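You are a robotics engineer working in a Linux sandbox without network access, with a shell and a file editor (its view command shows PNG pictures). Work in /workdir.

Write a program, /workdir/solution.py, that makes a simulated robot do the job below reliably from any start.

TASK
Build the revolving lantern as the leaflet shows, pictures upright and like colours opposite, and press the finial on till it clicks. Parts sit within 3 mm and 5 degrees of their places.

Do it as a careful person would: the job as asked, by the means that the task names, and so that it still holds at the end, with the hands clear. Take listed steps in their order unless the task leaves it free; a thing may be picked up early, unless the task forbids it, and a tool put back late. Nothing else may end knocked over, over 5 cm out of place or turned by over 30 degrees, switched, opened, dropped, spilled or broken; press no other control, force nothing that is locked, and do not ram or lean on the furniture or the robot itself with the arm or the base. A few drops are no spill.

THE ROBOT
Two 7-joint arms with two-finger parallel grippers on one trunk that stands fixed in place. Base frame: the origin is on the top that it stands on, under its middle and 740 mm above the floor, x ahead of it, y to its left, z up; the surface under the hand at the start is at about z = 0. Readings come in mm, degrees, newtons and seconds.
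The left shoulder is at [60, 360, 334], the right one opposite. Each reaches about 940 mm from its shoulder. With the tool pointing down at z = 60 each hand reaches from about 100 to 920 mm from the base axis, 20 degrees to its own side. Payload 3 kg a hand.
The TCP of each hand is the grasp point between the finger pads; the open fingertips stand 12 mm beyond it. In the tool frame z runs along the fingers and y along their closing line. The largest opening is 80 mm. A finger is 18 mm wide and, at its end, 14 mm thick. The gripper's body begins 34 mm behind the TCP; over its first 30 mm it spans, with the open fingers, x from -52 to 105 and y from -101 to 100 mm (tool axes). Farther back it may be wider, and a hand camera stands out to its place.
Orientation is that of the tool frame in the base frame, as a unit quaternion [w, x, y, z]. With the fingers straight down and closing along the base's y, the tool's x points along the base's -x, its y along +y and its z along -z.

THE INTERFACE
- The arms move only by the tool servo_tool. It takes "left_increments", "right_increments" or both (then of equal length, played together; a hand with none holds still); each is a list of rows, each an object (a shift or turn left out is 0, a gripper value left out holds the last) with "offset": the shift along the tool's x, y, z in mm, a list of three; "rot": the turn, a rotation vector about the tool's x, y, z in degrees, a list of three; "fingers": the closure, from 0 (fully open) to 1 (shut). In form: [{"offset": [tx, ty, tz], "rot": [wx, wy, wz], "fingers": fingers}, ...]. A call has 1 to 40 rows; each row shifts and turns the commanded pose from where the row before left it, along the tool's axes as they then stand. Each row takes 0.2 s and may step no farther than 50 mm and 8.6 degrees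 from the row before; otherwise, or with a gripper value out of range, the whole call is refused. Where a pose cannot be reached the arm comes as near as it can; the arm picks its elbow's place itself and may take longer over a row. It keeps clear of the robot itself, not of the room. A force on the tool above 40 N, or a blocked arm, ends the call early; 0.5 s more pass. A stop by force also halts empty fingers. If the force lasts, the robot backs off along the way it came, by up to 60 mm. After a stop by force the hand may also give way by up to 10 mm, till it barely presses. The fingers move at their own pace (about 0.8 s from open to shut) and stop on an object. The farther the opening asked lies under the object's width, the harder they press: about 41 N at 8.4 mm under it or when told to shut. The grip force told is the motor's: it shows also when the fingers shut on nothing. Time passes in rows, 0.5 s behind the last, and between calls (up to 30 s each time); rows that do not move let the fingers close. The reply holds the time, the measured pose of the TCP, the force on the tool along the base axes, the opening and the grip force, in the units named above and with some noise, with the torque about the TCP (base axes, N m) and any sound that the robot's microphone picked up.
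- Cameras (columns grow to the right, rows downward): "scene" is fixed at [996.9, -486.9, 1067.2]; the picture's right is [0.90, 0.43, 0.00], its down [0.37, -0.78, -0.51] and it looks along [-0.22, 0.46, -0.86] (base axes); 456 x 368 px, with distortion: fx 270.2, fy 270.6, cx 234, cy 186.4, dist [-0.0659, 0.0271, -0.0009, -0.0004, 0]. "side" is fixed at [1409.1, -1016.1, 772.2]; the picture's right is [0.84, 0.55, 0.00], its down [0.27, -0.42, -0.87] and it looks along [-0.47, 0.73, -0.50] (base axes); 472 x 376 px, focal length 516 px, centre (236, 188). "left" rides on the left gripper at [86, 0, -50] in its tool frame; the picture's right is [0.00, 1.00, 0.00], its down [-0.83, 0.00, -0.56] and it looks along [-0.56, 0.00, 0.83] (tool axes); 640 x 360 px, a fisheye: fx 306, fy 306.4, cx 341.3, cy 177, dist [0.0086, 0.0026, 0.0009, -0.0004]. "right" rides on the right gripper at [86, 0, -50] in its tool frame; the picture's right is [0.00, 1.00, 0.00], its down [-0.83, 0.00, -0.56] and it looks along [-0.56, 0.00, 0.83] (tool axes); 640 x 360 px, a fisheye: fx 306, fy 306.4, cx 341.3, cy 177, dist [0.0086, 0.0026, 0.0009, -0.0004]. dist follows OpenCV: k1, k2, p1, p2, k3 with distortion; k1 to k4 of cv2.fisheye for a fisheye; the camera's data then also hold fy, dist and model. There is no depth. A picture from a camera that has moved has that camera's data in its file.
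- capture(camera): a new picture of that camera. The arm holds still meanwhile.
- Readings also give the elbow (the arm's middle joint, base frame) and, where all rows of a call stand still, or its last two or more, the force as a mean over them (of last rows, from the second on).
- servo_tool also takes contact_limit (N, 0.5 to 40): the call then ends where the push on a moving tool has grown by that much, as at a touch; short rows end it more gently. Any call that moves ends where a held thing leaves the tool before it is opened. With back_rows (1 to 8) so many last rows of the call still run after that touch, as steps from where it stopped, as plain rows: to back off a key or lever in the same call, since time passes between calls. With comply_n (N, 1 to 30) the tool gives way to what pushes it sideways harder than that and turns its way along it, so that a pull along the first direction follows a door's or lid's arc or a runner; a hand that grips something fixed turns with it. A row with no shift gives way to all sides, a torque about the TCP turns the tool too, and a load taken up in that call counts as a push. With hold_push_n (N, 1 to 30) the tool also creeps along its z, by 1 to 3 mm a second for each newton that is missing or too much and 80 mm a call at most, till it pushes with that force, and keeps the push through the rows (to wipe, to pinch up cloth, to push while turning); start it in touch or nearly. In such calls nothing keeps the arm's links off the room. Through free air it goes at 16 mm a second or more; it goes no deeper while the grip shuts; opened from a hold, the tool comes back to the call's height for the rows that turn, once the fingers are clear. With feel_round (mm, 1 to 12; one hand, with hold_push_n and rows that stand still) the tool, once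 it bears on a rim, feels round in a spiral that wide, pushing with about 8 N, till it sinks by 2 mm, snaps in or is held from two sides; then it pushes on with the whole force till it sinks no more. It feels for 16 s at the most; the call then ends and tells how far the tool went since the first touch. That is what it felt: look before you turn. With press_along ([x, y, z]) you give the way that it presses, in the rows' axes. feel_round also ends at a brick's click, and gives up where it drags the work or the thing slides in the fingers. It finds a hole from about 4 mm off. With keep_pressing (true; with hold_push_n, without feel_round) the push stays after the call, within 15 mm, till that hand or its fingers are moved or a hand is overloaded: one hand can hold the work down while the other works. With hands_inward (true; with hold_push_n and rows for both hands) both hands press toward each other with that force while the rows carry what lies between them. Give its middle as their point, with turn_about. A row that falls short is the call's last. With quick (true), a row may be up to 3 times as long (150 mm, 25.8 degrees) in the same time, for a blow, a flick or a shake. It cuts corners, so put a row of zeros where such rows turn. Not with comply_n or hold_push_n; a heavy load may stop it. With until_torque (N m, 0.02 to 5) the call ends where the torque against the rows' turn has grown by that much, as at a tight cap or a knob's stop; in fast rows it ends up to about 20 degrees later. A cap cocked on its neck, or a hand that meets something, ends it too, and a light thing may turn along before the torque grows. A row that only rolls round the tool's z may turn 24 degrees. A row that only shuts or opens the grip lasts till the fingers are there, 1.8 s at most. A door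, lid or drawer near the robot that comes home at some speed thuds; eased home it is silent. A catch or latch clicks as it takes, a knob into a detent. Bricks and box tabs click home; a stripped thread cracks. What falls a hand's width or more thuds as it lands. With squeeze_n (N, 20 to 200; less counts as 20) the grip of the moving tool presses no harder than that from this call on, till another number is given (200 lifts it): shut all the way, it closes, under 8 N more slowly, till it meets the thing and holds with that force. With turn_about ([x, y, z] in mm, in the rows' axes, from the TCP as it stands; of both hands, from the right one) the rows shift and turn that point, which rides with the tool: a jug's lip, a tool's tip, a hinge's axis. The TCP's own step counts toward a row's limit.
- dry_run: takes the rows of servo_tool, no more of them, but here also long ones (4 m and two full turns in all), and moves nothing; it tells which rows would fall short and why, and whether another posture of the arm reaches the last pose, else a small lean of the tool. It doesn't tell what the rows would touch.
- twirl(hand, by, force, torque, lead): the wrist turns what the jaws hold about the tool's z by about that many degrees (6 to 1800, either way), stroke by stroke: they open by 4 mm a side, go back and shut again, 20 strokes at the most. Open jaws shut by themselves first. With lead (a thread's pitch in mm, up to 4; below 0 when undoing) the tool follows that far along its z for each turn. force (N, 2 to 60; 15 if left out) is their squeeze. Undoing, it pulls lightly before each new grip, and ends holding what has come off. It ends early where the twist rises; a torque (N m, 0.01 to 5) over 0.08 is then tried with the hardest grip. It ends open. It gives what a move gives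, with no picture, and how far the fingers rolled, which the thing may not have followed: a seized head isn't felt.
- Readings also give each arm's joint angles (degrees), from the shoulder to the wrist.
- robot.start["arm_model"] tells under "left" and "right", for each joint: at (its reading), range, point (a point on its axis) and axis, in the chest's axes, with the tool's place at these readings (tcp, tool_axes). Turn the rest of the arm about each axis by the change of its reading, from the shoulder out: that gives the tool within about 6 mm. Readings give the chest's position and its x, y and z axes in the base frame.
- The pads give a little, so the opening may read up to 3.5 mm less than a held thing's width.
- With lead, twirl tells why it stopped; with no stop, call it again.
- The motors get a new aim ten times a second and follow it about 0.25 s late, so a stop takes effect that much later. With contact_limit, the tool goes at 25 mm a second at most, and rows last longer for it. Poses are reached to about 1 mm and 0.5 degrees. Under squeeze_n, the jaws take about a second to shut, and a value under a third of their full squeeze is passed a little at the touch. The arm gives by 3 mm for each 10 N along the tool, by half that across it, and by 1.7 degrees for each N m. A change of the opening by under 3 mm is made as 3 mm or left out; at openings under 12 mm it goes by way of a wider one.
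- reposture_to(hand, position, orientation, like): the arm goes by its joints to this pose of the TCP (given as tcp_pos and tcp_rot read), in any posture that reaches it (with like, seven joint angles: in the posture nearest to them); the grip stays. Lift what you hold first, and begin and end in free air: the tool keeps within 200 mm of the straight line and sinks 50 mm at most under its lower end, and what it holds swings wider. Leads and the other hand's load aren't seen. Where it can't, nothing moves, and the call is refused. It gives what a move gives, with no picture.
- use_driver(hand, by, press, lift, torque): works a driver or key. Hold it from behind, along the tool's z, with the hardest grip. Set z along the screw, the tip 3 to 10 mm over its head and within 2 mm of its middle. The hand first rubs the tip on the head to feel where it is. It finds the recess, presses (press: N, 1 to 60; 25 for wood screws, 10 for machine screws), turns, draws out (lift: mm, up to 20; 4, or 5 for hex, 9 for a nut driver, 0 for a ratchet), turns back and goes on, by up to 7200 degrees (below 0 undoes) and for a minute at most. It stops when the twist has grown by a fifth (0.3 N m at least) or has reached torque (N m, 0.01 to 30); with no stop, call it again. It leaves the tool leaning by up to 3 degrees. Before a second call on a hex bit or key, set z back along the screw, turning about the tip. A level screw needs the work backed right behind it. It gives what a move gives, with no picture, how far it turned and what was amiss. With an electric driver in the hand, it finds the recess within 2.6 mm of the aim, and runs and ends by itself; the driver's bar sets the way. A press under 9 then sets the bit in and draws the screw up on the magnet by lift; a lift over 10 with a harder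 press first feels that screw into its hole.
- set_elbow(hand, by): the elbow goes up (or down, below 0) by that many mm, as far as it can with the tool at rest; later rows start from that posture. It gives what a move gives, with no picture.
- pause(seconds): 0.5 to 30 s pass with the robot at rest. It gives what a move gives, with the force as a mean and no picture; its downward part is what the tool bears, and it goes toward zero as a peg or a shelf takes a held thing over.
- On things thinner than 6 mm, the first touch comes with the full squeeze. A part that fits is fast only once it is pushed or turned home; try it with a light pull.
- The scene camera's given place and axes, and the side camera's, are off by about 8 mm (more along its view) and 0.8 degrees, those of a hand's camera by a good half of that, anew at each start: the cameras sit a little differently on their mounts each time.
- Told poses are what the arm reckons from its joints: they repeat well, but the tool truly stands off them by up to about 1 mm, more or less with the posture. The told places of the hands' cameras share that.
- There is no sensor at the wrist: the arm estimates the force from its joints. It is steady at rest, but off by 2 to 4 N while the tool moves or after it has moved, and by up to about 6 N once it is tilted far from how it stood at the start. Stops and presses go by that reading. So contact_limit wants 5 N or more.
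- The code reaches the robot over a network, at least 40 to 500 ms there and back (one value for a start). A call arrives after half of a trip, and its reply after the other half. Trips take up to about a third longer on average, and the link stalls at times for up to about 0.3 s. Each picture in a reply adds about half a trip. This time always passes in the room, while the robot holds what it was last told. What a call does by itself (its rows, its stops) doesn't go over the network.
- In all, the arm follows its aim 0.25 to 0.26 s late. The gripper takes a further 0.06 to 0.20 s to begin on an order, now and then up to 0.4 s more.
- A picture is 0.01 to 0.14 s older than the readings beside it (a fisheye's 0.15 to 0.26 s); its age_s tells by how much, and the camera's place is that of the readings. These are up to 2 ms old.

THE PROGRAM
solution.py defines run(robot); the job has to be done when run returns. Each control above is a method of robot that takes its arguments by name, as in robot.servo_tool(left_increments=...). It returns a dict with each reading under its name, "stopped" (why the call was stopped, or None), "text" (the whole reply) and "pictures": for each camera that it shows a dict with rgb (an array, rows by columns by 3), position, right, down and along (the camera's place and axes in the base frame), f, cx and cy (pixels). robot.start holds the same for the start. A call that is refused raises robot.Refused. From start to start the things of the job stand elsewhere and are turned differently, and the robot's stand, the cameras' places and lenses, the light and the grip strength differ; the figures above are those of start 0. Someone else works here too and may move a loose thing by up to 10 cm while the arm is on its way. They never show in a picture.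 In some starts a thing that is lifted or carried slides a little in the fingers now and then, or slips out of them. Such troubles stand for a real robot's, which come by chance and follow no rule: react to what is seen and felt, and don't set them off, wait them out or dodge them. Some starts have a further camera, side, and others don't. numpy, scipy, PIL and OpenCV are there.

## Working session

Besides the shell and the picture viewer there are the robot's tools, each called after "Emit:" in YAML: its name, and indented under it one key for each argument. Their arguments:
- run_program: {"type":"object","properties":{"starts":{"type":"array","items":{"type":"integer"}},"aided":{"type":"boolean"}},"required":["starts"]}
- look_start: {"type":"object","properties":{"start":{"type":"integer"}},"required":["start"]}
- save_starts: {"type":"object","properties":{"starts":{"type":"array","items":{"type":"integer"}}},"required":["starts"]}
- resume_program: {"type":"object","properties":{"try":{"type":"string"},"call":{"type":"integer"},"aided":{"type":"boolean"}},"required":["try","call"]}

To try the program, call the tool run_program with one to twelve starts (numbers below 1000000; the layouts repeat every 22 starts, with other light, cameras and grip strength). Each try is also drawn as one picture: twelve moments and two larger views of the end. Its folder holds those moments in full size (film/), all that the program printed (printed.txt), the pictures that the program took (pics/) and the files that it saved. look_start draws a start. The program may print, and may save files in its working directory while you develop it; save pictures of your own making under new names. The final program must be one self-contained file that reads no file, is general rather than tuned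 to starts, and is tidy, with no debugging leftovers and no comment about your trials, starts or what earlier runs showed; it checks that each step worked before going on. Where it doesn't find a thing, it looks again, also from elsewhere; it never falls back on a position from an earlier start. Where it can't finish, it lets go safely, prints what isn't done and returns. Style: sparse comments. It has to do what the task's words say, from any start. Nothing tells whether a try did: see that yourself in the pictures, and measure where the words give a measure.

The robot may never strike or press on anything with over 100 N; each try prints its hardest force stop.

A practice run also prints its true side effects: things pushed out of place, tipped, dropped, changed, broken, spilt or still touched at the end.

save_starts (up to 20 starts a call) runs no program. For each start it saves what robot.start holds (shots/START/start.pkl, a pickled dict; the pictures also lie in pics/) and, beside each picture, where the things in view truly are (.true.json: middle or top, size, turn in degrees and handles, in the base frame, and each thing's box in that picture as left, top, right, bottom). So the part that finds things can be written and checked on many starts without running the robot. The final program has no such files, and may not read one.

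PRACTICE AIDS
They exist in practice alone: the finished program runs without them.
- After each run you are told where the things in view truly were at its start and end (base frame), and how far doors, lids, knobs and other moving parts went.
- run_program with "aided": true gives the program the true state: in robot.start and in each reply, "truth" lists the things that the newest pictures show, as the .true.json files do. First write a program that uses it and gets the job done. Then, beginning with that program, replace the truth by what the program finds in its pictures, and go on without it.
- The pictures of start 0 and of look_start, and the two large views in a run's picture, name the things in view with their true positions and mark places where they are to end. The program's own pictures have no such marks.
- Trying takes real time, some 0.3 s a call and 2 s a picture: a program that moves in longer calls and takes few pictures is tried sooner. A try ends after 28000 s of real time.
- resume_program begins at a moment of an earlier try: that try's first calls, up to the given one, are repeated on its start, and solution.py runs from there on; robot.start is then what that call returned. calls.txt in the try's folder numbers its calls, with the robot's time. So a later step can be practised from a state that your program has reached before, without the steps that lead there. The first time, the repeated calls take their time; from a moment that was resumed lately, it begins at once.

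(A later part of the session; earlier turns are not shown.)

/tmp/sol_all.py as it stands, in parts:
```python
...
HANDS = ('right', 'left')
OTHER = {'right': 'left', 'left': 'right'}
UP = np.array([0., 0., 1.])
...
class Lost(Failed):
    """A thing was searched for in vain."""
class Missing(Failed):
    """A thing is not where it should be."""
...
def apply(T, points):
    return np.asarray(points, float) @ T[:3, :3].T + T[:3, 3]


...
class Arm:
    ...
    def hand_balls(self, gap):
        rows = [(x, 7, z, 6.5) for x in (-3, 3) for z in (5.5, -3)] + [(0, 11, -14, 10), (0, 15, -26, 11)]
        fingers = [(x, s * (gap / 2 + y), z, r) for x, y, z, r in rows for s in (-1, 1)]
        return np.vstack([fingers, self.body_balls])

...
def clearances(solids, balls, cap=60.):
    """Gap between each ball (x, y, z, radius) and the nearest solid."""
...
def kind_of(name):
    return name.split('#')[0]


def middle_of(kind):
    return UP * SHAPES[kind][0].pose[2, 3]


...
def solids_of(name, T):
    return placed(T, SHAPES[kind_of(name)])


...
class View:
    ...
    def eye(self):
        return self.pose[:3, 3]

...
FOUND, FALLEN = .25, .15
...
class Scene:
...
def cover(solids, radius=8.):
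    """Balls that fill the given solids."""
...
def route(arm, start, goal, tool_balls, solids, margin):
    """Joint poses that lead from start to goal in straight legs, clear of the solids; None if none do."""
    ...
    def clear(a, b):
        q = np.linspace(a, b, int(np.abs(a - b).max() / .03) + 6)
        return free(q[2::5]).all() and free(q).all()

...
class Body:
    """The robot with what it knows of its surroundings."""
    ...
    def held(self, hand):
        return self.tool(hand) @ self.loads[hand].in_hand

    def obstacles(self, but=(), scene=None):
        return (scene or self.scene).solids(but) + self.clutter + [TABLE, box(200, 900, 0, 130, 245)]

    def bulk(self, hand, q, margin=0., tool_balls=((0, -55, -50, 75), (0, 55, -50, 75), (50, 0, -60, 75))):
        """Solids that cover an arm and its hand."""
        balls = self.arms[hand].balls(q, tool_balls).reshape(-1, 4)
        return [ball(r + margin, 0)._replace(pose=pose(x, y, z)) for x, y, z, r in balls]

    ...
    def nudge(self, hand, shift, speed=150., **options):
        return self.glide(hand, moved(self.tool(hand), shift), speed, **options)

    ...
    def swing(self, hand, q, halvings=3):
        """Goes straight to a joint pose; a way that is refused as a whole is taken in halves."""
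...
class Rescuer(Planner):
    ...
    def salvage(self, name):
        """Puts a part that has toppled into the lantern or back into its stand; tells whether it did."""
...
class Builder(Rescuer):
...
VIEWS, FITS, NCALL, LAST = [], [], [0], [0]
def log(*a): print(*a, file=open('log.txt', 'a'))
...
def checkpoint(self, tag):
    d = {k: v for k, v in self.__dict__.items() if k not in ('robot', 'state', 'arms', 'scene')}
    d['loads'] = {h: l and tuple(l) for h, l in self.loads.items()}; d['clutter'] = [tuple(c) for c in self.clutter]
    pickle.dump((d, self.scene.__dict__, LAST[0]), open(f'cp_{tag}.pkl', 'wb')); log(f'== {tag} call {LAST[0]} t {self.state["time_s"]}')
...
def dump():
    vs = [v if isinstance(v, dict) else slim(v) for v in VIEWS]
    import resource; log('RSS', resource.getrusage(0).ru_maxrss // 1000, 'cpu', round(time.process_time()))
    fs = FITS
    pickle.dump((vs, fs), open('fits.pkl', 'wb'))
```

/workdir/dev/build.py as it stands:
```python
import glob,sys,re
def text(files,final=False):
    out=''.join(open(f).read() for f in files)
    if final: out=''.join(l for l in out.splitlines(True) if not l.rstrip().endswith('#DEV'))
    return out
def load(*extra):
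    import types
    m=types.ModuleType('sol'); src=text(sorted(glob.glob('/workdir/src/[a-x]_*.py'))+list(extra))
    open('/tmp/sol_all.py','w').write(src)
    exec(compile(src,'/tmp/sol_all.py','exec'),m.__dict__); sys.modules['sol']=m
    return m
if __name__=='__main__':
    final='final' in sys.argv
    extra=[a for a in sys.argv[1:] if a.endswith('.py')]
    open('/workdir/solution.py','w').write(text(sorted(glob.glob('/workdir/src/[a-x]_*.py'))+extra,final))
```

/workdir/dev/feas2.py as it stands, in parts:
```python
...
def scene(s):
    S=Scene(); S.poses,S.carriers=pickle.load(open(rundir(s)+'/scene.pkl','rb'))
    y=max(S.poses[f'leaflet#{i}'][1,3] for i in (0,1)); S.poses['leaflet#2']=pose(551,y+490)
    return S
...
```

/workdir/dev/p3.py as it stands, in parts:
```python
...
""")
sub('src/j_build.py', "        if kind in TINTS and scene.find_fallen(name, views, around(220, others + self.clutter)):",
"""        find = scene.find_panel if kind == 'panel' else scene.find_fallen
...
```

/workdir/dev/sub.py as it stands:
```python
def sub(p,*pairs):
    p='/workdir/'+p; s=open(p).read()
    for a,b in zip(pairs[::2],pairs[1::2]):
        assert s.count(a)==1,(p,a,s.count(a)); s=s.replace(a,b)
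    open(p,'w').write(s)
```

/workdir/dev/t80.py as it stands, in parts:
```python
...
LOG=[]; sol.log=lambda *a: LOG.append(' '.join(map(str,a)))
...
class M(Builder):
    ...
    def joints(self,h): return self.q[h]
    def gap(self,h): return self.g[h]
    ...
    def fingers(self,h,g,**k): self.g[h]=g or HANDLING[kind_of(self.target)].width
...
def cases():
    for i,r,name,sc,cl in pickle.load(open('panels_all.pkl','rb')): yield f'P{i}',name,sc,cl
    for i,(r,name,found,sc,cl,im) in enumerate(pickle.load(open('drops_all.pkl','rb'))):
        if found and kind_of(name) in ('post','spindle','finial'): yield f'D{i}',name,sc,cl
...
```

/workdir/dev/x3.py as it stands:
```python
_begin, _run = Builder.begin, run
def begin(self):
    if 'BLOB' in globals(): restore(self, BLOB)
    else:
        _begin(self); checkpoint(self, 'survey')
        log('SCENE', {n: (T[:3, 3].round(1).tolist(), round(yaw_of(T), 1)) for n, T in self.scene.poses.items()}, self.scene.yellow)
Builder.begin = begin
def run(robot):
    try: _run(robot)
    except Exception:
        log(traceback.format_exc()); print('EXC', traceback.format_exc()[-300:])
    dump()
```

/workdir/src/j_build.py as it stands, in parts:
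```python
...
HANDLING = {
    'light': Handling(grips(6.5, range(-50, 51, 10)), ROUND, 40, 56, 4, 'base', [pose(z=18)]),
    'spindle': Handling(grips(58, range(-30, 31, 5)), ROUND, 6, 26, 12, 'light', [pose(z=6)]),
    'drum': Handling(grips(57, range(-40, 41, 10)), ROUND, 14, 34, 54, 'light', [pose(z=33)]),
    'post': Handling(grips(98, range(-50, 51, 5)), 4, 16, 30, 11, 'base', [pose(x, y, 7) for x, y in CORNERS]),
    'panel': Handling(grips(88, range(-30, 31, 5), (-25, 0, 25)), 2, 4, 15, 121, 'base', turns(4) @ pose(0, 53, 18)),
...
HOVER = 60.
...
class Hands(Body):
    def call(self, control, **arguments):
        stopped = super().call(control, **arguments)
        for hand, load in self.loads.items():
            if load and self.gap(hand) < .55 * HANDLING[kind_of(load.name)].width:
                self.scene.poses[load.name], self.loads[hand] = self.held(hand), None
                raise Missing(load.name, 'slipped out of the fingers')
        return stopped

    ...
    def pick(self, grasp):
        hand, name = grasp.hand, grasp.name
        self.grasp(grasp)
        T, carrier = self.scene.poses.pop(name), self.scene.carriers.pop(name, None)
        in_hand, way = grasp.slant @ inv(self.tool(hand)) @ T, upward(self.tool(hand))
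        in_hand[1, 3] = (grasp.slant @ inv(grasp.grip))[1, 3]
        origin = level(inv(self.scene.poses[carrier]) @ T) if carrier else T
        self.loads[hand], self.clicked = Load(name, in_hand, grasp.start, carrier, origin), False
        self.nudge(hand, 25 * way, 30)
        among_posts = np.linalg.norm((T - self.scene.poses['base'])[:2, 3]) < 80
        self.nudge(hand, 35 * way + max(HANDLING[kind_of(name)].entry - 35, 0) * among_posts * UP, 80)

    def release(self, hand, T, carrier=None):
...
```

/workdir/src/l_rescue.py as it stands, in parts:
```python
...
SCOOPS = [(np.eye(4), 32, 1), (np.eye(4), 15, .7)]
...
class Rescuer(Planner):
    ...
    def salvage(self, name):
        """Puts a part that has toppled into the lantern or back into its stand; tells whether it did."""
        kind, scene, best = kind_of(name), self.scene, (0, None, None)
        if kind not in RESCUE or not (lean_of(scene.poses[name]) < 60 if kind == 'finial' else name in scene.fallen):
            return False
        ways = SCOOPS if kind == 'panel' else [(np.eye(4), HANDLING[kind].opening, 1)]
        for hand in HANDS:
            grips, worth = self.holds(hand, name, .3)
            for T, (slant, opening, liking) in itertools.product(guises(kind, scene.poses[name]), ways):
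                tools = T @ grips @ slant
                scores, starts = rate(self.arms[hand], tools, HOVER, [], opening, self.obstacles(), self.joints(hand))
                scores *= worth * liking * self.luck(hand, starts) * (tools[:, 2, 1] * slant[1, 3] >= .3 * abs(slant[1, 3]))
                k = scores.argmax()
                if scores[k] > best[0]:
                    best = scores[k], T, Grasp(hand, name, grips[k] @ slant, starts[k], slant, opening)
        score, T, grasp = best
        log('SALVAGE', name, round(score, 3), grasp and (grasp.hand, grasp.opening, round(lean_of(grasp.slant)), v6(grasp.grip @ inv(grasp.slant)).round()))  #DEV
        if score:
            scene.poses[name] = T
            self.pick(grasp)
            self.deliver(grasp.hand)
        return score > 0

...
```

View /tmp/o.png

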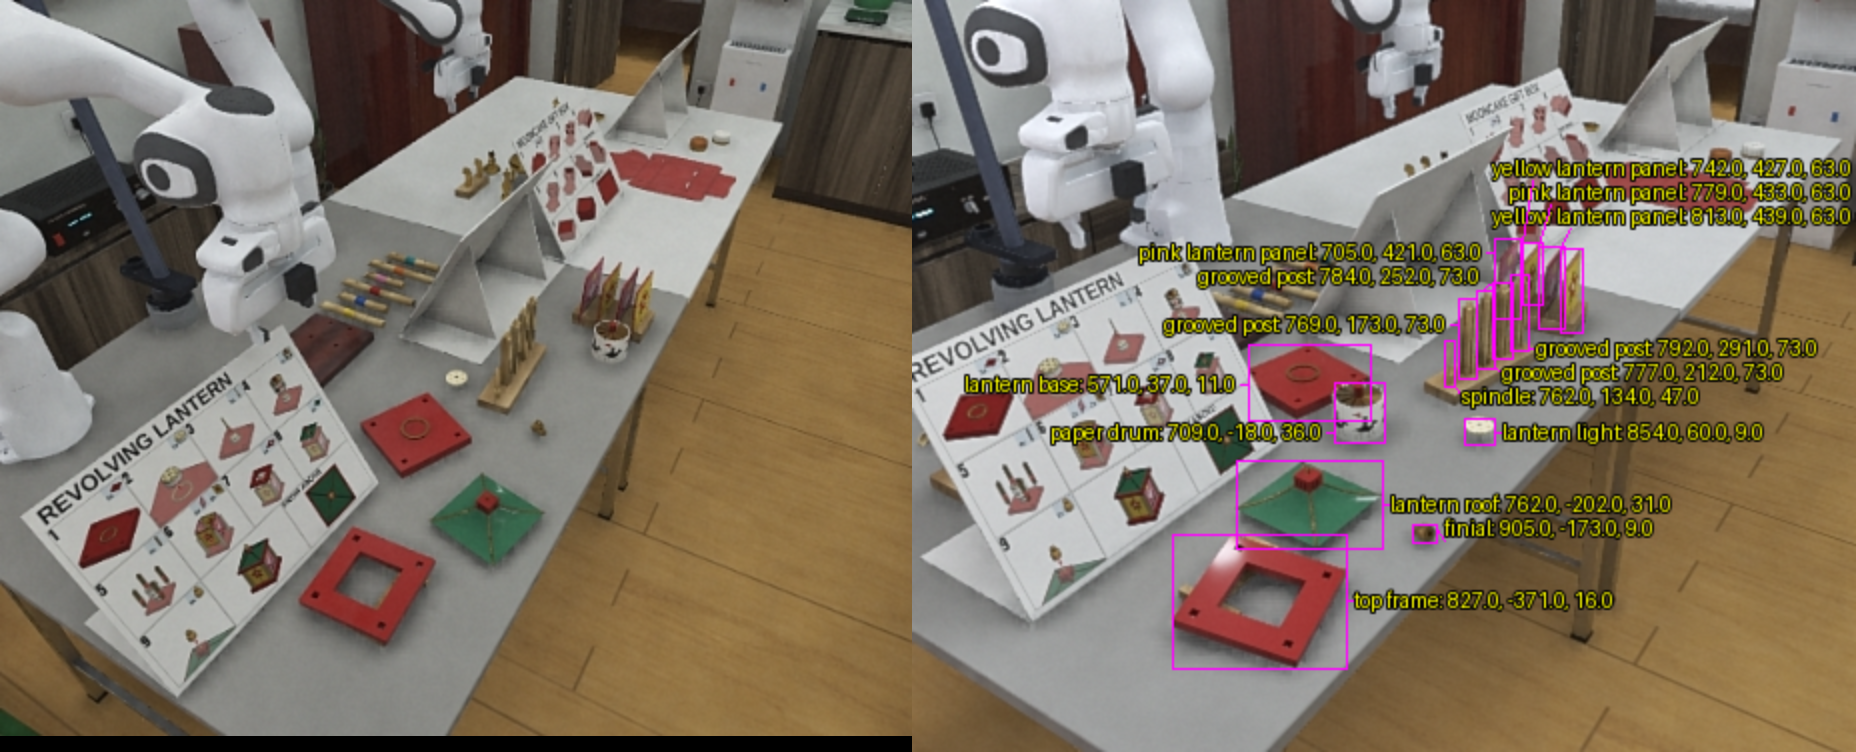

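```bash
cd /workdir/dev; cat > t82.py <<'EOF'
from t80 import *
import traceback
for tag,name,sc,cl in cases():
    if tag not in sys.argv: continue
    b=M(sc,cl); b.target=name; LOG.clear()
    try: b.salvage(name)
    except Failed as e:
        print(tag,[l[:14] for l in LOG],[f.name for f in traceback.extract_tb(e.__traceback__)])
        for h in HANDS:
            if b.loads[h]:
                B=cover(solids_of(name,b.held(h))); print(b.held(h).round(2),clearances(b.obstacles(),B).min(),B[:,2].min(),b.q[h].round(2), b.aims[h].round(2))
EOF
python t82.py P0 P2 P9 P10
```

```text
P0 ['SALVAGE panel#', 'ROUTE left 25 '] ['<module>', 'salvage', 'deliver', 'inspect', 'approach', 'travel']
[[  0.79  -0.25   0.56 772.45]
 [  0.12  -0.83  -0.55 157.09]
 [  0.6    0.5   -0.62  69.48]
 [  0.     0.     0.     1.  ]] -28.664068 -24.664067324297996 [ 0.01  1.09 -0.28 -1.04 -0.3   1.99  3.45] [-0.69  0.02 -0.   -1.66  0.    1.68  2.46]
P2 ['SALVAGE panel#', 'ROUTE left 25 '] ['<module>', 'salvage', 'deliver', 'inspect', 'approach', 'travel']
[[  0.61   0.6   -0.51 839.32]
 [  0.08  -0.69  -0.72 187.8 ]
 [ -0.79   0.4   -0.47  63.51]
 [  0.     0.     0.     1.  ]] -26.499352 -22.499351979413923 [-0.15  1.    0.01 -1.2  -0.61  2.26 -0.43] [-0.69  0.02 -0.   -1.66  0.    1.68  2.46]
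P9 ['SALVAGE panel#', 'ROUTE left 25 '] ['<module>', 'salvage', 'deliver', 'inspect', 'approach', 'travel']
[[  0.85   0.49  -0.21 794.09]
 [ -0.26   0.73   0.63 103.56]
 [  0.46  -0.48   0.75  -5.76]
 [  0.     0.     0.     1.  ]] -27.130392 -23.130391858653063 [-0.15  1.18  0.01 -0.82 -0.48  1.77  0.59] [-0.69  0.02 -0.   -1.66  0.    1.68  2.46]
P10 ['SALVAGE panel#', 'ROUTE left 25 '] ['<module>', 'salvage', 'deliver', 'inspect', 'approach', 'travel']
[[  0.36   0.68   0.63 770.11]
 [  0.75  -0.62   0.24 217.68]
 [  0.55   0.39  -0.74  75.85]
 [  0.     0.     0.     1.  ]] -28.289701 -28.634460765056197 [-0.54  0.98  0.62 -1.44 -1.18  2.24  2.92] [-0.69  0.02 -0.   -1.66  0.    1.68  2.46]
```

```bash
cd /workdir/dev; cat x10.py res.py fv.py lg.sh ev.sh ev2.sh; ls ../runs | tail -22; ls ../runs/063_start131
```

```text
_insert = Hands.insert; DONE = set()
SETS = [('spindle', 'drum', 'post', 'finial'), ('light', 'post', 'frame', 'roof', 'finial')]
def insert(self, hand, support, seat):
    load = self.loads[hand]; kind = kind_of(load.name); st = self.robot.start
    seed = int(abs(st['left_tcp_pos'][0]) * 10 + abs(st['right_tcp_pos'][1]) * 10); rnd = np.random.default_rng(seed + len(DONE))
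    if kind not in SETS[seed % 2] or kind in DONE or support in SEATS: return _insert(self, hand, support, seat)
    DONE.add(kind); log('NOTE TRICK', kind)
    if kind in ('post', 'spindle', 'light'):
        spots = grid(range(640, 841, 20), range(-400, 401, 20), [10], [0])
        room = clearances(self.scene.solids() + self.clutter, spots, 200); spots = spots[np.argsort(-room)[:6]]
        lean, z = (75, 21) if kind == 'light' else (30, 8)
        poses = np.array([pose(x, y, z, yaw, lean) @ pose(yaw=spin) @ (pose(z=-9) if kind == 'light' else pose(z=0)) for x, y, _, _ in spots for yaw in range(0, 360, 45) for spin in (0, 90, 180, 270)])
        poses = np.array([moved(T, -T[:3, 2] * [1, 1, 0] * (0 if kind == 'light' else 100)) for T in poses])
        r = self.reach(hand, kind, poses, [HOVER * UP], self.obstacles(), inv(load.in_hand)[None])
        i = (r.scores[:, 0] * rnd.uniform(.5, 1, len(poses))).argmax()
        if not r.scores[i, 0]: log('NOTE TRICK impossible'); return _insert(self, hand, support, seat)
        self.travel(hand, r.starts[i, 0]); self.glide(hand, poses[i] @ inv(load.in_hand), 40, contact_limit=8)
    else:
        self.sight([hand], support, first=True); a = rnd.uniform(0, 6.28)
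        d, up = {'drum': (5, 4), 'frame': (6, 12), 'roof': (16, 9), 'finial': (0, 3)}[kind]
        T = facing(level(self.scene.poses[support]) @ seat, self.held(hand), HANDLING[kind].turns)
        goal = moved(T @ inv(self.loads[hand].in_hand), [d * np.cos(a), d * np.sin(a), up])
        self.glide(hand, moved(goal, HANDLING[kind].entry * UP), 40); self.glide(hand, goal, 20, contact_limit=6)
    T = self.held(hand); self.fingers(hand, HANDLING[kind].opening + 10); self.nudge(hand, 60 * UP, 60)
    self.scene.poses[load.name], self.loads[hand] = T, None
    raise Missing(load.name, 'was dropped on purpose')
Hands.insert = insert
# usage: res.py RUN TAG xfile [call]  -> solution.py that restores the checkpoint
import sys,pickle,zlib,base64,build,glob
run,tag,x=sys.argv[1:4]
d,sc,n=pickle.load(open(f'/workdir/runs/{run}/cp_{tag}.pkl','rb'))
if len(sys.argv)>4: n=int(sys.argv[4])
blob=base64.b64encode(zlib.compress(pickle.dumps((d,sc,n)))).decode()
open('/workdir/solution.py','w').write(build.text(sorted(glob.glob('/workdir/src/[a-x]_*.py'))+['/workdir/dev/hooks.py','/workdir/dev/'+x])+f'\nBLOB = {blob!r}\n')
print('try',run,'call',n)
import build,sys
build.load()
from load import *
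from meas import sheet
def draw(v,kind,T,others,scale=3,pad=12,reach=3,full=False,raw=False):
    im=cv2.resize(v.rgb[:,:,::-1],None,fx=scale,fy=scale,interpolation=cv2.INTER_CUBIC)
    P,px,n,pa=visible_outline(v,placed(T,LOOKS[kind] if isinstance(kind,str) else [Solid(*s) for s in kind]),others)
    if len(P) and not raw:
        off,sure=trace(v,px,n,pa,reach)
        for p,o,s in zip(px,off,sure):
            c=(0,255,0) if s>.4 and abs(o)<1 else (0,255,255) if s>.4 else (255,0,255)
            cv2.circle(im,tuple(np.rint(((p+.5)*scale-.5)*4).astype(int)),4,c,-1,cv2.LINE_AA,2)
    if not full:
        if not len(P): px=v.project(T[:3,3])[None]
        a=np.maximum(px.min(0)-pad,0)*scale; b=(px.max(0)+pad)*scale
        im=im[int(a[1]):int(b[1]),int(a[0]):int(b[0])]
    return np.ascontiguousarray(im[::-1,::-1])
if __name__=='__main__':
    V,F=load(sys.argv[1]); ims=[]; scale=3
    for a in sys.argv[2:]:
        if a[0]=='x': scale=float(a[1:]); continue
        if a[0]=='v': im=np.ascontiguousarray(cv2.resize(V[int(a[1:])].rgb[::-1,::-1,::-1],None,fx=scale,fy=scale,interpolation=cv2.INTER_CUBIC))
        else:
            f=F[int(a.rstrip('ro'))]; im=draw(V[f[0][0 if 'o' in a else -1]],f[1] if f[1] in SHAPES else f[8],f[3],f[5],scale,raw=a[-1]=='r')
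        cv2.putText(im,a,(3,14),0,.5,(255,0,0),2); ims.append(im)
    sheet(ims,W=1600)
#!/bin/bash
# short log: no pauses/repos/plain servos
sed -n "${2:-1,\$}p" /workdir/runs/$1/log.txt | grep -v -E "\] (pause|repos)|^  view|servo .  p" | sed -e 's/the force on the tool changed.*//' -e "s/'contact_limit'/cl/" | cut -c1-190
#!/bin/bash
# events of runs, compact
for r in "$@"; do echo "#### $r"; python - "$r" <<'PY'
import sys,re
out=[]
for i,l in enumerate(open(f'/workdir/runs/{sys.argv[1]}/log.txt'),1):
    w=l.split()
    if not w: continue
    if w[0]=='JOB': out.append(f'\n{i}:{w[1]} {w[2][0]}{w[3]} s{w[4]} t{w[6]}')
    elif w[0]=='SHORT': out.append(f'S{float(w[2]):.1f}')
    elif w[0]=='CHECK': out.append('C'+w[1]+re.sub(r'\s+',' ',l[l.index('['):l.index(']')+1]))
    elif w[0]=='NOTE' and w[1] in('witness','refused'): out.append(w[1][0]+w[2])
    elif w[0]=='PUSHED': out.append(f'P{float(w[2]):.1f}')
    elif w[0] in('SALVAGE','TROUBLE','DRAG','RAKE','STROKE','Traceback','NOTE'): out.append(f'<{i}:'+' '.join(w)[:75]+'>')
    elif w[0]=='ROUTE' and w[2]!='25': out.append(f'[m{w[2]}/{w[3]}]')
    elif w[0]=='carry': out.append(f'<{i}:carry>')
    elif 'EXTRA' in l and 'stopped in' not in l: out.append(f'<{i}:'+l.split('EXTRA')[1].strip()[:60]+'>')
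print(' '.join(out))
PY
done
#!/bin/bash
# only the unusual events
for r in "$@"; do echo "#### $r $(grep -c "'heard': 'snap'" /workdir/runs/$r/log.txt) snap $(grep RSS /workdir/runs/$r/log.txt)"; /workdir/dev/ev.sh $r | sed -E 's/<[0-9]+:NOTE (posture|helper|deep|onward|press)[^>]*> ?//g; s/\[m[0-9]+\/[0-9]+\] ?//g' | python -c "
import sys,re
for l in list(sys.stdin)[1:]:
    m=re.search(r'C([0-9.]+)\[(.*?)\]',l)
    odd=not m or float(m[1])<.55 or max(abs(float(x)) for x in m[2].split())>1.5 or len(re.findall(r' [SP]-?[0-9]',l))>1 or re.search('TROUBLE|slid|SALV|RAKE|DRAG|carry|heard.: .[^s]| r[0-9] ',l[12:].replace(' r0 s',' ').replace(' r1 s',' ').replace(' r2 s',' ').replace(' r3 s',' ')) or ' w' not in l
    if odd and l.strip(): print(re.sub(r'(<\d+:(?:DRAG|RAKE|STROKE) [^>]{0,34})[^>]*>',r'\1>',l.rstrip()))
"; done
062_start123
062_start124
062_start126
062_start127
062_start128
062_start129
063_start130
063_start131
063_start132
063_start133
063_start134
063_start135
063_start136
063_start137
064_start2
065_start2
066_start2
067_start2
068_start2
069_start2
070_start2
071_start2
calls.txt
cp_drum0.pkl
cp_light0.pkl
cp_post0.pkl
cp_post1.pkl
cp_post2.pkl
cp_post3.pkl
cp_spindle0.pkl
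cp_survey.pkl
film
film.png
fits.pkl
log.txt
pics
printed.txt
solution.py
text.txt
```

```bash
cd /workdir/dev; cat > /tmp/e1.py <<'EOF'
from sub import sub
sub('src/j_build.py',
"""        among_posts = np.linalg.norm((T - self.scene.poses['base'])[:2, 3]) < 80
        self.nudge(hand, 35 * way + max(HANDLING[kind_of(name)].entry - 35, 0) * among_posts * UP, 80)
""","""        deep = name in self.scene.fallen or np.linalg.norm((T - self.scene.poses['base'])[:2, 3]) < 80
        self.nudge(hand, max(HOVER - 25, HANDLING[kind_of(name)].entry * deep) * way, 80)
""")
sub('src/l_rescue.py',
"""        ways = SCOOPS if kind == 'panel' else [(np.eye(4), HANDLING[kind].opening, 1)]
""","""        ways, rise = (SCOOPS, 2 * HOVER) if kind == 'panel' else ([(np.eye(4), HANDLING[kind].opening, 1)], HOVER)
""","tools, HOVER, [], opening","tools, rise, [], opening")
EOF
PYTHONPATH=. python /tmp/e1.py
cat > x15.py <<'EOF'
_travel = Body.travel; DONE = set(); TRUTH = []
WORD={'light':'light','spindle':'spindle','drum':'drum','post':'grooved','panel':'lantern panel','frame':'top frame','roof':'roof','finial':'finial'}
def travel(self, hand, goal):
    load = self.loads[hand]
    if not load or kind_of(load.name) not in MODE(self) or load.name in DONE or load.name in self.scene.fallen or getattr(self, 'raking', 0): return _travel(self, hand, goal)
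    DONE.add(load.name); rnd = np.random.default_rng(seed_of(self) + len(DONE) + SALT)
    arm = self.arms[hand]
    balls = np.vstack([arm.hand_balls(self.gap(hand)), cover(solids_of(load.name, load.in_hand))])
    solids = self.obstacles() + self.bulk(OTHER[hand], self.joints(OTHER[hand]))
    legs = route(arm, self.joints(hand), goal, balls, solids, 25) or route(arm, self.joints(hand), goal, balls, solids, 8)
    L = np.array([np.abs(p - q).max() for p, q in zip(legs, legs[1:])]); at = rnd.uniform() * L.sum()
    for p, q, l in zip(legs, legs[1:], L):
        q = p + (q - p) * min(1, at / l)
        for x in np.linspace(p, q, int(np.abs(q - p).max()) + 2)[1:]: self.swing(hand, x)
        at -= l
        if at <= 0: break
    self.scene.poses[load.name], self.loads[hand] = self.held(hand), None
    self.fingers(hand, HANDLING[kind_of(load.name)].opening); self.call('pause', seconds=2)
    raise Missing(load.name, 'was dropped on purpose')
Body.travel = travel
def seed_of(b): return int(sum(abs(x) * 10 for x in (getattr(b, 'homes', {}).get('roof', np.eye(4)))[:2, 3]))
_seek = Hands.seek
def seek(self, name, hand):
    try: _seek(self, name, hand)
    finally:
        T = self.scene.poses[name]; k = kind_of(name)
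        log('NOTE FOUND', name, apply(T, middle_of(k)).round(), 'z', T[:3, 2].round(2), 'y', T[:3, 1].round(2), self.scene.carriers.get(name))
        pickle.dump((name, self.scene.__dict__, [tuple(c) for c in self.clutter]), open(f'found_{NCALL[0]}.pkl', 'wb'))
        checkpoint(self, f'seek{NCALL[0]}')
Hands.seek = seek
_rake = Builder.rake
def rake(self, *a):
    self.raking = 1
    try: return _rake(self, *a)
    finally: self.raking = 0
Builder.rake = rake
_add = Builder.add
def add(self, kind):
    if kind in STOP(self): raise Lost('the test is over')
    return _add(self, kind)
Builder.add = add
SALT = 0
MODE = lambda b: ('panel',)
STOP = lambda b: ('frame',)
EOF
export OMP_NUM_THREADS=1 OPENBLAS_NUM_THREADS=1; python t80.py P0 P2 P9 P10 P4 P1; python res.py 063_start131 post0 x15.py
```

```text
P0 panel#3 [794.  97.  20.] n 1 True 3s SALVAGE panel#3 0.033 ('left', 80, 60, ([ 30.,  -0.,  -4.,  -0., -45.,  -0.])) | OUTLET left panel stand 0.0 | HANDOVER 0.932 [  0.   0. 102.   0. 165.  -0.] | OUTLET right base 0.95 | IN
P1 panel#2 [766.  69.  65.] n 50 True 1s SALVAGE panel#2 0.4 ('right', 80, 15, ([  0.,   0., 110., 180.,   0.,   0.])) | OUTLET right base 0.97 | IN
P2 panel#1 [837. 131.  18.] n 14 True 3s SALVAGE panel#1 0.021 ('left', 80, 60, ([-30.,   0.,  -4.,  69.,   0., 166.])) | OUTLET left panel stand 0.0 | HANDOVER 0.932 [   0.    0.  102. -178.   -0.   23.] | OUTLET right base 0.95 | IN
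P4 panel#2 [766. 121.  16.] n 18 False 1s SALVAGE panel#2 0 None
P9 panel#0 [764. 112.  21.] n 2 NoWay('the left arm finds no clear way') 9s SALVAGE panel#0 0.022 ('left', 80, 60, ([-51.,   0.,  54., 110.,   0., 143.]))
P10 panel#1 [827. 216.  13.] n 10 True 3s SALVAGE panel#1 0.027 ('left', 80, 60, ([ 52.,  -0.,  24.,  -0., -45.,  -0.])) | OUTLET left panel stand 0.0 | HANDOVER 0.939 [  0.   0. 102.   0. 165.  -0.] | OUTLET right base 0.97 | IN
try 063_start131 call 474
```

```bash
cd /workdir/dev; cat > /tmp/e1.py <<'EOF'
from sub import sub
sub('src/j_build.py',
"""        self.nudge(hand, max(HOVER - 25, HANDLING[kind_of(name)].entry * deep) * way, 80)
""","""        self.nudge(hand, 35 * way + max(HANDLING[kind_of(name)].entry - 35, 0) * deep * UP, 80)
""")
sub('src/l_rescue.py',
"""        ways, rise = (SCOOPS, 2 * HOVER) if kind == 'panel' else ([(np.eye(4), HANDLING[kind].opening, 1)], HOVER)
""","""        ways = SCOOPS if kind == 'panel' else [(np.eye(4), HANDLING[kind].opening, 1)]
""","tools, rise, [], opening","tools, HOVER, [], opening")
EOF
PYTHONPATH=. python /tmp/e1.py
export OMP_NUM_THREADS=1 OPENBLAS_NUM_THREADS=1; python t80.py P0 P2 P9 P10 P4 P1; python res.py 063_start131 post0 x15.py
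```

```text
P0 panel#3 [794.  97.  20.] n 1 True 3s SALVAGE panel#3 0.034 ('left', 80, 60, ([ 30.,  -0.,  -4.,  -0., -45.,  -0.])) | OUTLET left panel stand 0.0 | HANDOVER 0.932 [  0.   0. 102.   0. 165.  -0.] | OUTLET right base 0.95 | IN
P1 panel#2 [766.  69.  65.] n 50 True 1s SALVAGE panel#2 0.405 ('right', 80, 15, ([  0.,   0., 110., 180.,   0.,   0.])) | OUTLET right base 0.97 | IN
P2 panel#1 [837. 131.  18.] n 14 True 3s SALVAGE panel#1 0.021 ('left', 80, 60, ([-30.,   0.,  -4.,  69.,   0., 166.])) | OUTLET left panel stand 0.0 | HANDOVER 0.932 [   0.    0.  102. -178.   -0.   23.] | OUTLET right base 0.95 | IN
P4 panel#2 [766. 121.  16.] n 18 True 5s SALVAGE panel#2 0.019 ('left', 80, 60, ([-30.,   0.,  -1.,  -0.,  -0., 180.])) | OUTLET left panel stand 0.0 | HANDOVER 0.906 [  0.   0. 100. 180.   0.   0.] | OUTLET right base 0.98 | IN
P9 panel#0 [764. 112.  21.] n 2 True 1s SALVAGE panel#0 0.101 ('left', 80, 60, ([  30.,    0.,  113.,    0., -150.,    0.])) | OUTLET left base 0.96 | IN
P10 panel#1 [827. 216.  13.] n 10 True 3s SALVAGE panel#1 0.023 ('left', 80, 60, ([ 52.,  -0.,  24.,  -0., -45.,  -0.])) | OUTLET left panel stand 0.0 | HANDOVER 0.939 [  0.   0. 102.   0. 165.  -0.] | OUTLET right base 0.97 | IN
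try 063_start131 call 474
```

Emit:
resume_program:
  try: "063_start131"
  call: 474

```text
start 131: the program ran to its end; ended at 870 s after 58 calls; force stops 0; side effects: none; picture: runs/072_start131/film.png
truly, at the start (base frame, mm): lantern base middle [727.0, 4.0, 11.0], turned 6.0 degrees; lantern light middle [849.0, 8.0, 9.0], turned 155.0 degrees; spindle middle [719.0, 129.0, 47.0], turned 84.0 degrees; paper drum middle [909.0, 425.0, 36.0], turned -100.0 degrees; grooved post middle [723.0, 169.0, 73.0], turned 84.0 degrees; grooved post middle [727.0, 209.0, 73.0], turned 84.0 degrees; grooved post middle [731.0, 249.0, 73.0], turned 84.0 degrees; grooved post middle [735.0, 289.0, 73.0], turned 84.0 degrees; yellow lantern panel middle [830.0, 391.0, 63.0], turned 86.0 degrees; pink lantern panel middle [797.0, 394.0, 63.0], turned 86.0 degrees; yellow lantern panel middle [759.0, 397.0, 63.0], turned 86.0 degrees; pink lantern panel middle [721.0, 399.0, 63.0], turned 86.0 degrees; top frame middle [811.0, -439.0, 15.0], turned 62.0 degrees; lantern roof middle [831.0, -187.0, 31.0], turned 125.0 degrees; finial middle [894.0, -57.0, 9.0], turned -55.0 degrees; beater middle [405.0, -194.0, 63.0], turned -90.0 degrees
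truly, at the end (base frame, mm): lantern base middle [731.0, 2.0, 11.0], turned 6.0 degrees; lantern light middle [731.0, 2.0, 27.0], turned -155.0 degrees; spindle middle [731.0, 3.0, 65.0], turned 2.0 degrees; paper drum middle [732.0, 2.0, 87.0], turned -120.0 degrees; grooved post middle [684.0, -57.0, 73.0], turned 97.0 degrees; grooved post middle [672.0, 49.0, 73.0], turned 96.0 degrees; grooved post middle [778.0, 61.0, 73.0], turned 96.0 degrees; grooved post middle [789.0, -45.0, 73.0], turned -84.0 degrees; yellow lantern panel middle [830.0, 391.0, 63.0], turned 86.0 degrees; pink lantern panel middle [797.0, 394.0, 63.0], turned 86.0 degrees; yellow lantern panel middle [759.0, 397.0, 63.0], turned 86.0 degrees; pink lantern panel middle [721.0, 399.0, 63.0], turned 86.0 degrees; top frame middle [811.0, -439.0, 15.0], turned 62.0 degrees; lantern roof middle [831.0, -187.0, 31.0], turned 125.0 degrees; finial middle [551.0, 31.0, 9.0], turned 59.0 degrees; xylophone leaflet middle [559.0, 380.0, 133.0], turned -90.0 degrees
Not finished, since the base is nowhere to be seen. Not built in: light, spindle, drum, post, panel, frame, roof, finial.
```

```bash
cd /workdir/dev; sed -i "s#+\['/workdir/dev/hooks.py','/workdir/dev/'+x\])#+['/workdir/dev/hooks.py']+['/workdir/dev/'+f for f in x.split(',')])#" res.py; python res.py 063_start131 post0 x3.py,x15.py
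```

```text
try 063_start131 call 474
```

Emit:
resume_program:
  try: "063_start131"
  call: 474

```text
start 131: the program ran to its end; ended at 1414 s after 251 calls; force stops 0; side effects: none; picture: runs/073_start131/film.png
truly, at the start (base frame, mm): lantern base middle [727.0, 4.0, 11.0], turned 6.0 degrees; lantern light middle [849.0, 8.0, 9.0], turned 155.0 degrees; spindle middle [719.0, 129.0, 47.0], turned 84.0 degrees; paper drum middle [909.0, 425.0, 36.0], turned -100.0 degrees; grooved post middle [723.0, 169.0, 73.0], turned 84.0 degrees; grooved post middle [727.0, 209.0, 73.0], turned 84.0 degrees; grooved post middle [731.0, 249.0, 73.0], turned 84.0 degrees; grooved post middle [735.0, 289.0, 73.0], turned 84.0 degrees; yellow lantern panel middle [830.0, 391.0, 63.0], turned 86.0 degrees; pink lantern panel middle [797.0, 394.0, 63.0], turned 86.0 degrees; yellow lantern panel middle [759.0, 397.0, 63.0], turned 86.0 degrees; pink lantern panel middle [721.0, 399.0, 63.0], turned 86.0 degrees; top frame middle [811.0, -439.0, 15.0], turned 62.0 degrees; lantern roof middle [831.0, -187.0, 31.0], turned 125.0 degrees; finial middle [894.0, -57.0, 9.0], turned -55.0 degrees; beater middle [405.0, -194.0, 63.0], turned -90.0 degrees
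truly, at the end (base frame, mm): lantern base middle [731.0, 2.0, 11.0], turned 6.0 degrees; lantern light middle [731.0, 1.0, 27.0], turned -155.0 degrees; paper drum middle [730.0, 2.0, 87.0], turned -119.0 degrees; grooved post middle [684.0, -56.0, 73.0], turned 97.0 degrees; grooved post middle [673.0, 49.0, 73.0], turned 96.0 degrees; grooved post middle [778.0, 61.0, 73.0], turned 96.0 degrees; grooved post middle [789.0, -45.0, 73.0], turned -84.0 degrees; yellow lantern panel middle [857.0, 111.0, 2.0], turned -65.0 degrees; pink lantern panel middle [812.0, 393.0, 62.0], turned 85.0 degrees; yellow lantern panel middle [782.0, 395.0, 62.0], turned 85.0 degrees; pink lantern panel middle [601.0, -19.0, 2.0], turned 105.0 degrees; top frame middle [811.0, -439.0, 15.0], turned 62.0 degrees; lantern roof middle [831.0, -187.0, 31.0], turned 125.0 degrees; finial middle [548.0, 31.0, 10.0], turned 107.0 degrees; xylophone leaflet middle [559.0, 380.0, 133.0], turned -90.0 degrees; lantern leaflet middle [558.0, -318.0, 133.0], turned 91.0 degrees
Not finished, since the panel could not be reached. Not built in: panel, frame, roof, finial.
```

```bash
cd /workdir; grep -E "SALV|TROUBLE|FOUND|INSPECT|OUTLET|HANDOVER|JOB|CHECK|PLANS|DRAG" runs/073_start131/log.txt | cut -c1-170
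```

```text
PLANS [('panel#0', 'l', 2, 0.94), ('panel#1', 'l', 1, 0.91), ('panel#2', 'l', 0, 0.93), ('panel#3', 'r', 3, 0.0)]
DRAG panel stand panel#1 left [24. -2. -0.] 0.357 0.001 0.97
PLANS [('panel#0', 'l', 2, 0.73), ('panel#1', 'l', 1, 0.91), ('panel#2', 'l', 0, 0.95), ('panel#3', 'l', 3, 0.62)]
JOB panel#3 left 3 0.62 tilt 25
TROUBLE the panel slipped out of the fingers
NOTE FOUND panel#3 [737. 397.  62.] z [-0.1   0.01  1.  ] y [-0.99  0.07 -0.1 ] panel stand
PLANS [('panel#0', 'l', 3, 0.6), ('panel#1', 'l', 2, 0.85), ('panel#2', 'l', 1, 0.85), ('panel#3', 'l', 0, 0.59)]
JOB panel#3 left 0 0.59 tilt -10
TROUBLE the panel stand is not where it was
NOTE FOUND panel stand [798. 394.  13.] z [0. 0. 1.] y [-1.    0.07  0.  ] None
PLANS [('panel#0', 'l', 3, 0.59), ('panel#1', 'l', 2, 0.85), ('panel#2', 'l', 1, 0.84), ('panel#3', 'l', 0, 0.59)]
JOB panel#0 left 3 0.59 tilt 20
TROUBLE the panel was dropped on purpose
NOTE FOUND panel#0 [856. 111.   1.] z [ 0.91  0.42 -0.01] y [-0.01  0.01 -1.  ] None
SALVAGE panel#0 0 None
PLANS [('panel#0', 'r', 3, 0.0), ('panel#1', 'l', 2, 0.85), ('panel#2', 'l', 1, 0.85), ('panel#3', 'l', 0, 0.6)]
JOB panel#3 left 0 0.6 tilt 0
TROUBLE the panel was dropped on purpose
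NOTE FOUND panel#3 [730.  -1. 129.] z [ 0.11 -0.99  0.  ] y [-0.01 -0.    1.  ] None
SALVAGE panel#0 0 None
SALVAGE panel#3 0.271 ('right', 80, 45, array([  0.,   0., 113.,  -0., 150.,  -0.]))
   INSPECT 0.54 [-1.2  0.2  2.9 -0.  19.9  0.3]
OUTLET right base 0.15
   CHECK 0.16 [-1.52  0.86 -0.02] 0.4449246952885199
TROUBLE the panel does not show in its place
NOTE FOUND panel#3 [601. -18.   2.] z [-0.97 -0.26  0.  ] y [-0.01  0.01 -1.  ] None
SALVAGE panel#0 0 None
SALVAGE panel#3 0 None
PLANS [('panel#0', 'r', 3, 0.0), ('panel#1', 'l', 2, 0.85), ('panel#2', 'l', 1, 0.84), ('panel#3', 'r', 0, 0.0)]
JOB panel#2 left 1 0.84 tilt -5
TROUBLE the panel could not be reached
```

View /workdir/runs/073_start131/film.png

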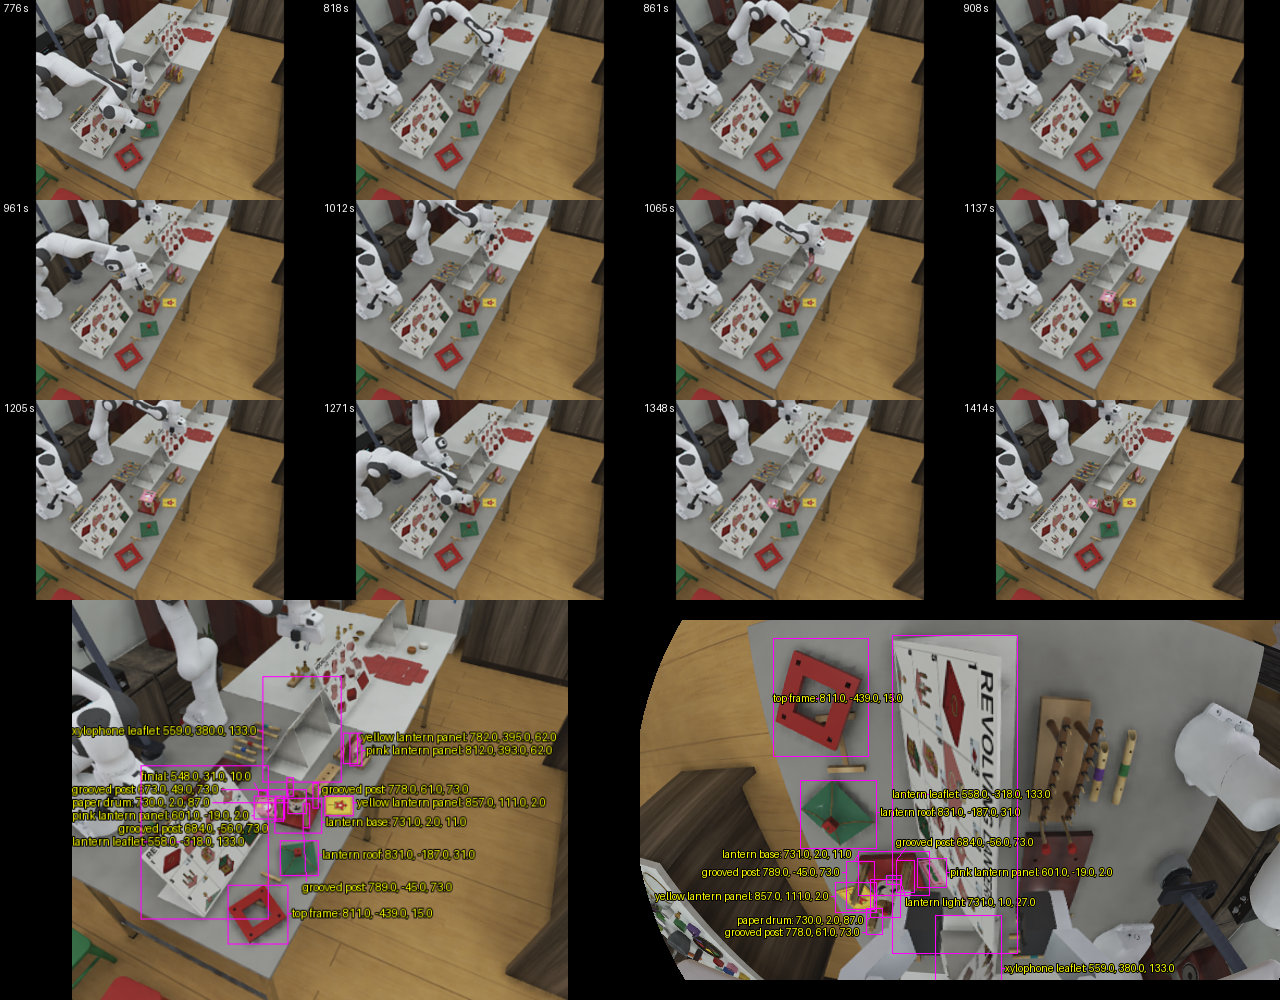

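```bash
cd /workdir; n=$(grep -n "SALVAGE panel#3 0.271" runs/073_start131/log.txt | cut -d: -f1); bash dev/lg.sh 073_start131 $n,$((n+260)) | grep -v -E "fit .* panel .*share 0\.[0-4]" | head -90
```

```text
SALVAGE panel#3 0.271 ('right', 80, 45, array([  0.,   0., 113.,  -0., 150.,  -0.]))
ROUTE left 25 1
ROUTE right 25 1
  fit 1016 panel v[26] share 0.77 d[-0.5  -1.57  0.26  1.12 -0.27  0.15] at [725.58  53.14 129.31] yaw 6.5 lean 90.3
  fit 1017 panel v[26] share 0.72 d[-0.04 -1.08 -0.62  2.39  1.11 -0.21] at [724.65  52.62 130.  ] yaw 6.2 lean 89.4
  fit 1018 panel v[26] share 0.63 d[-3.16 -0.92  0.58  1.    0.11  0.7 ] at [726.74  53.86 128.38] yaw 7.1 lean 91.5
  fit 1021 panel v[26] share 0.67 d[ 0.08 -4.97  0.41 -0.83  0.07 -0.21] at [729.33  53.97 125.04] yaw 6.2 lean 89.9
  fit 1022 panel v[26] share 0.76 d[ 2.07 -1.01  1.05  3.1  -0.16  0.29] at [726.18  53.45 128.67] yaw 6.7 lean 90.5
  fit 1024 panel v[26] share 0.78 d[ 0.9  -1.1   0.07  4.95  0.62 -0.04] at [725.29  52.94 129.39] yaw 6.4 lean 89.8
  fit 1026 panel v[26] share 0.61 d[-1.36  1.04 -0.77  2.59  0.66 -0.35] at [723.43  52.18 131.47] yaw 6.1 lean 89.4
  fit 1028 panel v[26] share 0.77 d[-1.25  0.47 -0.81  2.67 -0.63  0.06] at [725.18  52.93 129.67] yaw 6.5 lean 90.1
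  fit 1030 panel v[26] share 0.76 d[-2.21  0.28  0.3   4.06 -0.24  0.36] at [725.95  53.37 129.26] yaw 6.8 lean 91.0
  [647 1216.6] servo r {cl: 8} p[748.9 -37.5 154.2] F[-1.4 -4.4  1.7] M[ 0.09 -0.06  0.02] g80.0  
ROUTE right 25 1
NOTE posture [ 6. -0. -7. -0.  1.  0. -1.]
ROUTE left 25 1
  fit 1051 panel v[27, 28] share 0.54 d[-11.07   0.13   4.64   0.02   9.88   0.3 ] at [586.66  -0.68 404.85] yaw 179.2 lean 50.2
  fit 1054 panel v[27, 28] share 0.53 d[-9.74  0.08 13.53  0.12  9.63  0.26] at [586.    -0.44 405.39] yaw 179.1 lean 49.9
   INSPECT 0.54 [-1.2  0.2  2.9 -0.  19.9  0.3]
OUTLET right base 0.15
ROUTE left 25 1
ROUTE right 25 1
NOTE witness 0.69 [-245.07   65.67   92.35]
ROUTE left 25 3
NOTE posture [-7. -0.  7.  0.  1. -0. -1.]
NOTE posture [-13.  -0.  13.   0.   1.  -0.  -1.]
  fit 1058 lantern v[29, 30] share 0.72 d[ 0.44  0.1   0.02 -0.    0.02  0.08] at [731.29   2.05   0.02] yaw 6.5 lean 0.0
  fit 1059 lantern v[29, 30] share 0.71 d[ 0.42  0.12  0.01 -0.01  0.02  0.08] at [731.27   2.07   0.01] yaw 6.5 lean 0.0
  fit 1060 lantern v[30] share 0.66 d[-0.25 -0.28 -0.48  0.01 -0.   -0.  ] at [731.07   1.74  -0.46] yaw 6.5 lean 0.0
  fit 1065 panel v[29, 30] share 0.51 d[-4.92  0.08 -2.92 -0.    2.22  0.02] at [679.48  -8.19 162.57] yaw 96.3 lean 2.3
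  fit 1066 panel v[29, 30] share 0.50 d[-1.95  0.15 -0.41 -0.    2.24  0.03] at [679.38  -8.07 162.67] yaw 96.3 lean 2.3
  fit 1067 panel v[29, 30] share 0.50 d[ 1.22  0.21  1.91 -0.01  2.14  0.04] at [679.3   -7.98 162.74] yaw 96.3 lean 2.2
  fit 1068 panel v[29, 30] share 0.53 d[ 3.98  0.15  4.7  -0.01  2.43  0.03] at [679.37  -8.04 162.84] yaw 96.3 lean 2.5
NOTE slid [ 0.2 -3.8 -6.1]
  fit 1072 lantern v[31, 32] share 0.73 d[-0.14  0.15  0.1  -0.01 -0.01  0.03] at [731.13   2.17   0.12] yaw 6.5 lean 0.0
  fit 1073 lantern v[31, 32] share 0.74 d[-0.25  0.14  0.19 -0.01  0.   -0.  ] at [731.02   2.16   0.21] yaw 6.5 lean 0.0
  fit 1074 lantern v[32] share 0.70 d[-0.28 -0.25 -0.48  0.   -0.   -0.01] at [730.88   1.9   -0.36] yaw 6.5 lean 0.0
  fit 1080 panel v[31, 32] share 0.52 d[-4.61 -0.03 -4.87  0.01 -0.97 -0.  ] at [677.93  -2.96 146.56] yaw 96.3 lean 0.8
  fit 1081 panel v[31, 32] share 0.50 d[-3.09  0.1  -1.63  0.    0.16  0.03] at [677.86  -3.87 147.31] yaw 96.3 lean 0.3
  fit 1082 panel v[31, 32] share 0.51 d[-0.36  0.1   0.82 -0.    0.33  0.03] at [677.86  -3.95 147.64] yaw 96.3 lean 0.5
  [674 1265.6] servo r {cl: 7} p[680.3  -8.6 142.9] F[-0.3 -5.1  4.5] M[-0.05  0.05  0.11] g2.5  
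  [675 1266.7] servo r {cl: 7} p[680.3  -7.9 138.7] F[ 0.2 -5.   8.3] M[-0.1   0.09  0.14] g2.5  
  fit 1086 lantern v[33, 34] share 0.48 d[-0.09  0.08 -0.09  0.    0.03  0.14] at [731.04   2.25   0.02] yaw 6.7 lean 0.0
  fit 1087 lantern v[33, 34] share 0.50 d[-0.53 -0.24 -0.24 -0.01 -0.03 -0.16] at [730.64   1.87  -0.13] yaw 6.4 lean 0.0
  fit 1088 lantern v[34] share 0.49 d[-0.22 -0.27 -0.1   0.01 -0.   -0.01] at [730.85   1.95  -0.08] yaw 6.7 lean 0.0
  fit 1093 panel v[33, 34] share 0.69 d[-5.6  -0.07 -4.4   0.01  0.    0.01] at [679.35  -3.73  12.64] yaw 96.5 lean 0.4
  fit 1094 panel v[33, 34] share 0.70 d[-2.66 -0.02 -2.05  0.    0.08  0.01] at [679.33  -3.81  12.87] yaw 96.5 lean 0.4
  fit 1095 panel v[33, 34] share 0.67 d[0.27 0.03 0.31 0.   0.16 0.01] at [679.31  -3.89  13.11] yaw 96.5 lean 0.3
  fit 1096 panel v[33, 34] share 0.65 d[ 3.24  0.07  2.7  -0.    0.27  0.01] at [679.3   -3.99  13.29] yaw 96.5 lean 0.3
NOTE slid [ 0.  -0.2 -4.6]
   SHORT panel#3 -5.1651519974485325 [ 0.3 -0.4]
  fit 1100 lantern v[35, 36] share 0.70 d[ 0.17 -0.18 -0.27  0.01 -0.02 -0.22] at [731.22   2.09  -0.24] yaw 6.4 lean 0.0
  fit 1101 lantern v[35, 36] share 0.69 d[ 0.36 -0.32 -0.35  0.01 -0.08 -0.34] at [731.43   1.97  -0.33] yaw 6.3 lean 0.1
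  fit 1102 lantern v[36] share 0.62 d[ 0.06 -0.33 -0.07  0.   -0.    0.01] at [731.32   1.77  -0.31] yaw 6.5 lean 0.0
   CHECK 0.16 [-1.52  0.86 -0.02] 0.4449246952885199
TROUBLE the panel does not show in its place
ROUTE left 25 3
ROUTE right 25 1
ROUTE right 25 1
ROUTE left 25 1
ROUTE left 25 1
ROUTE right 25 1
```

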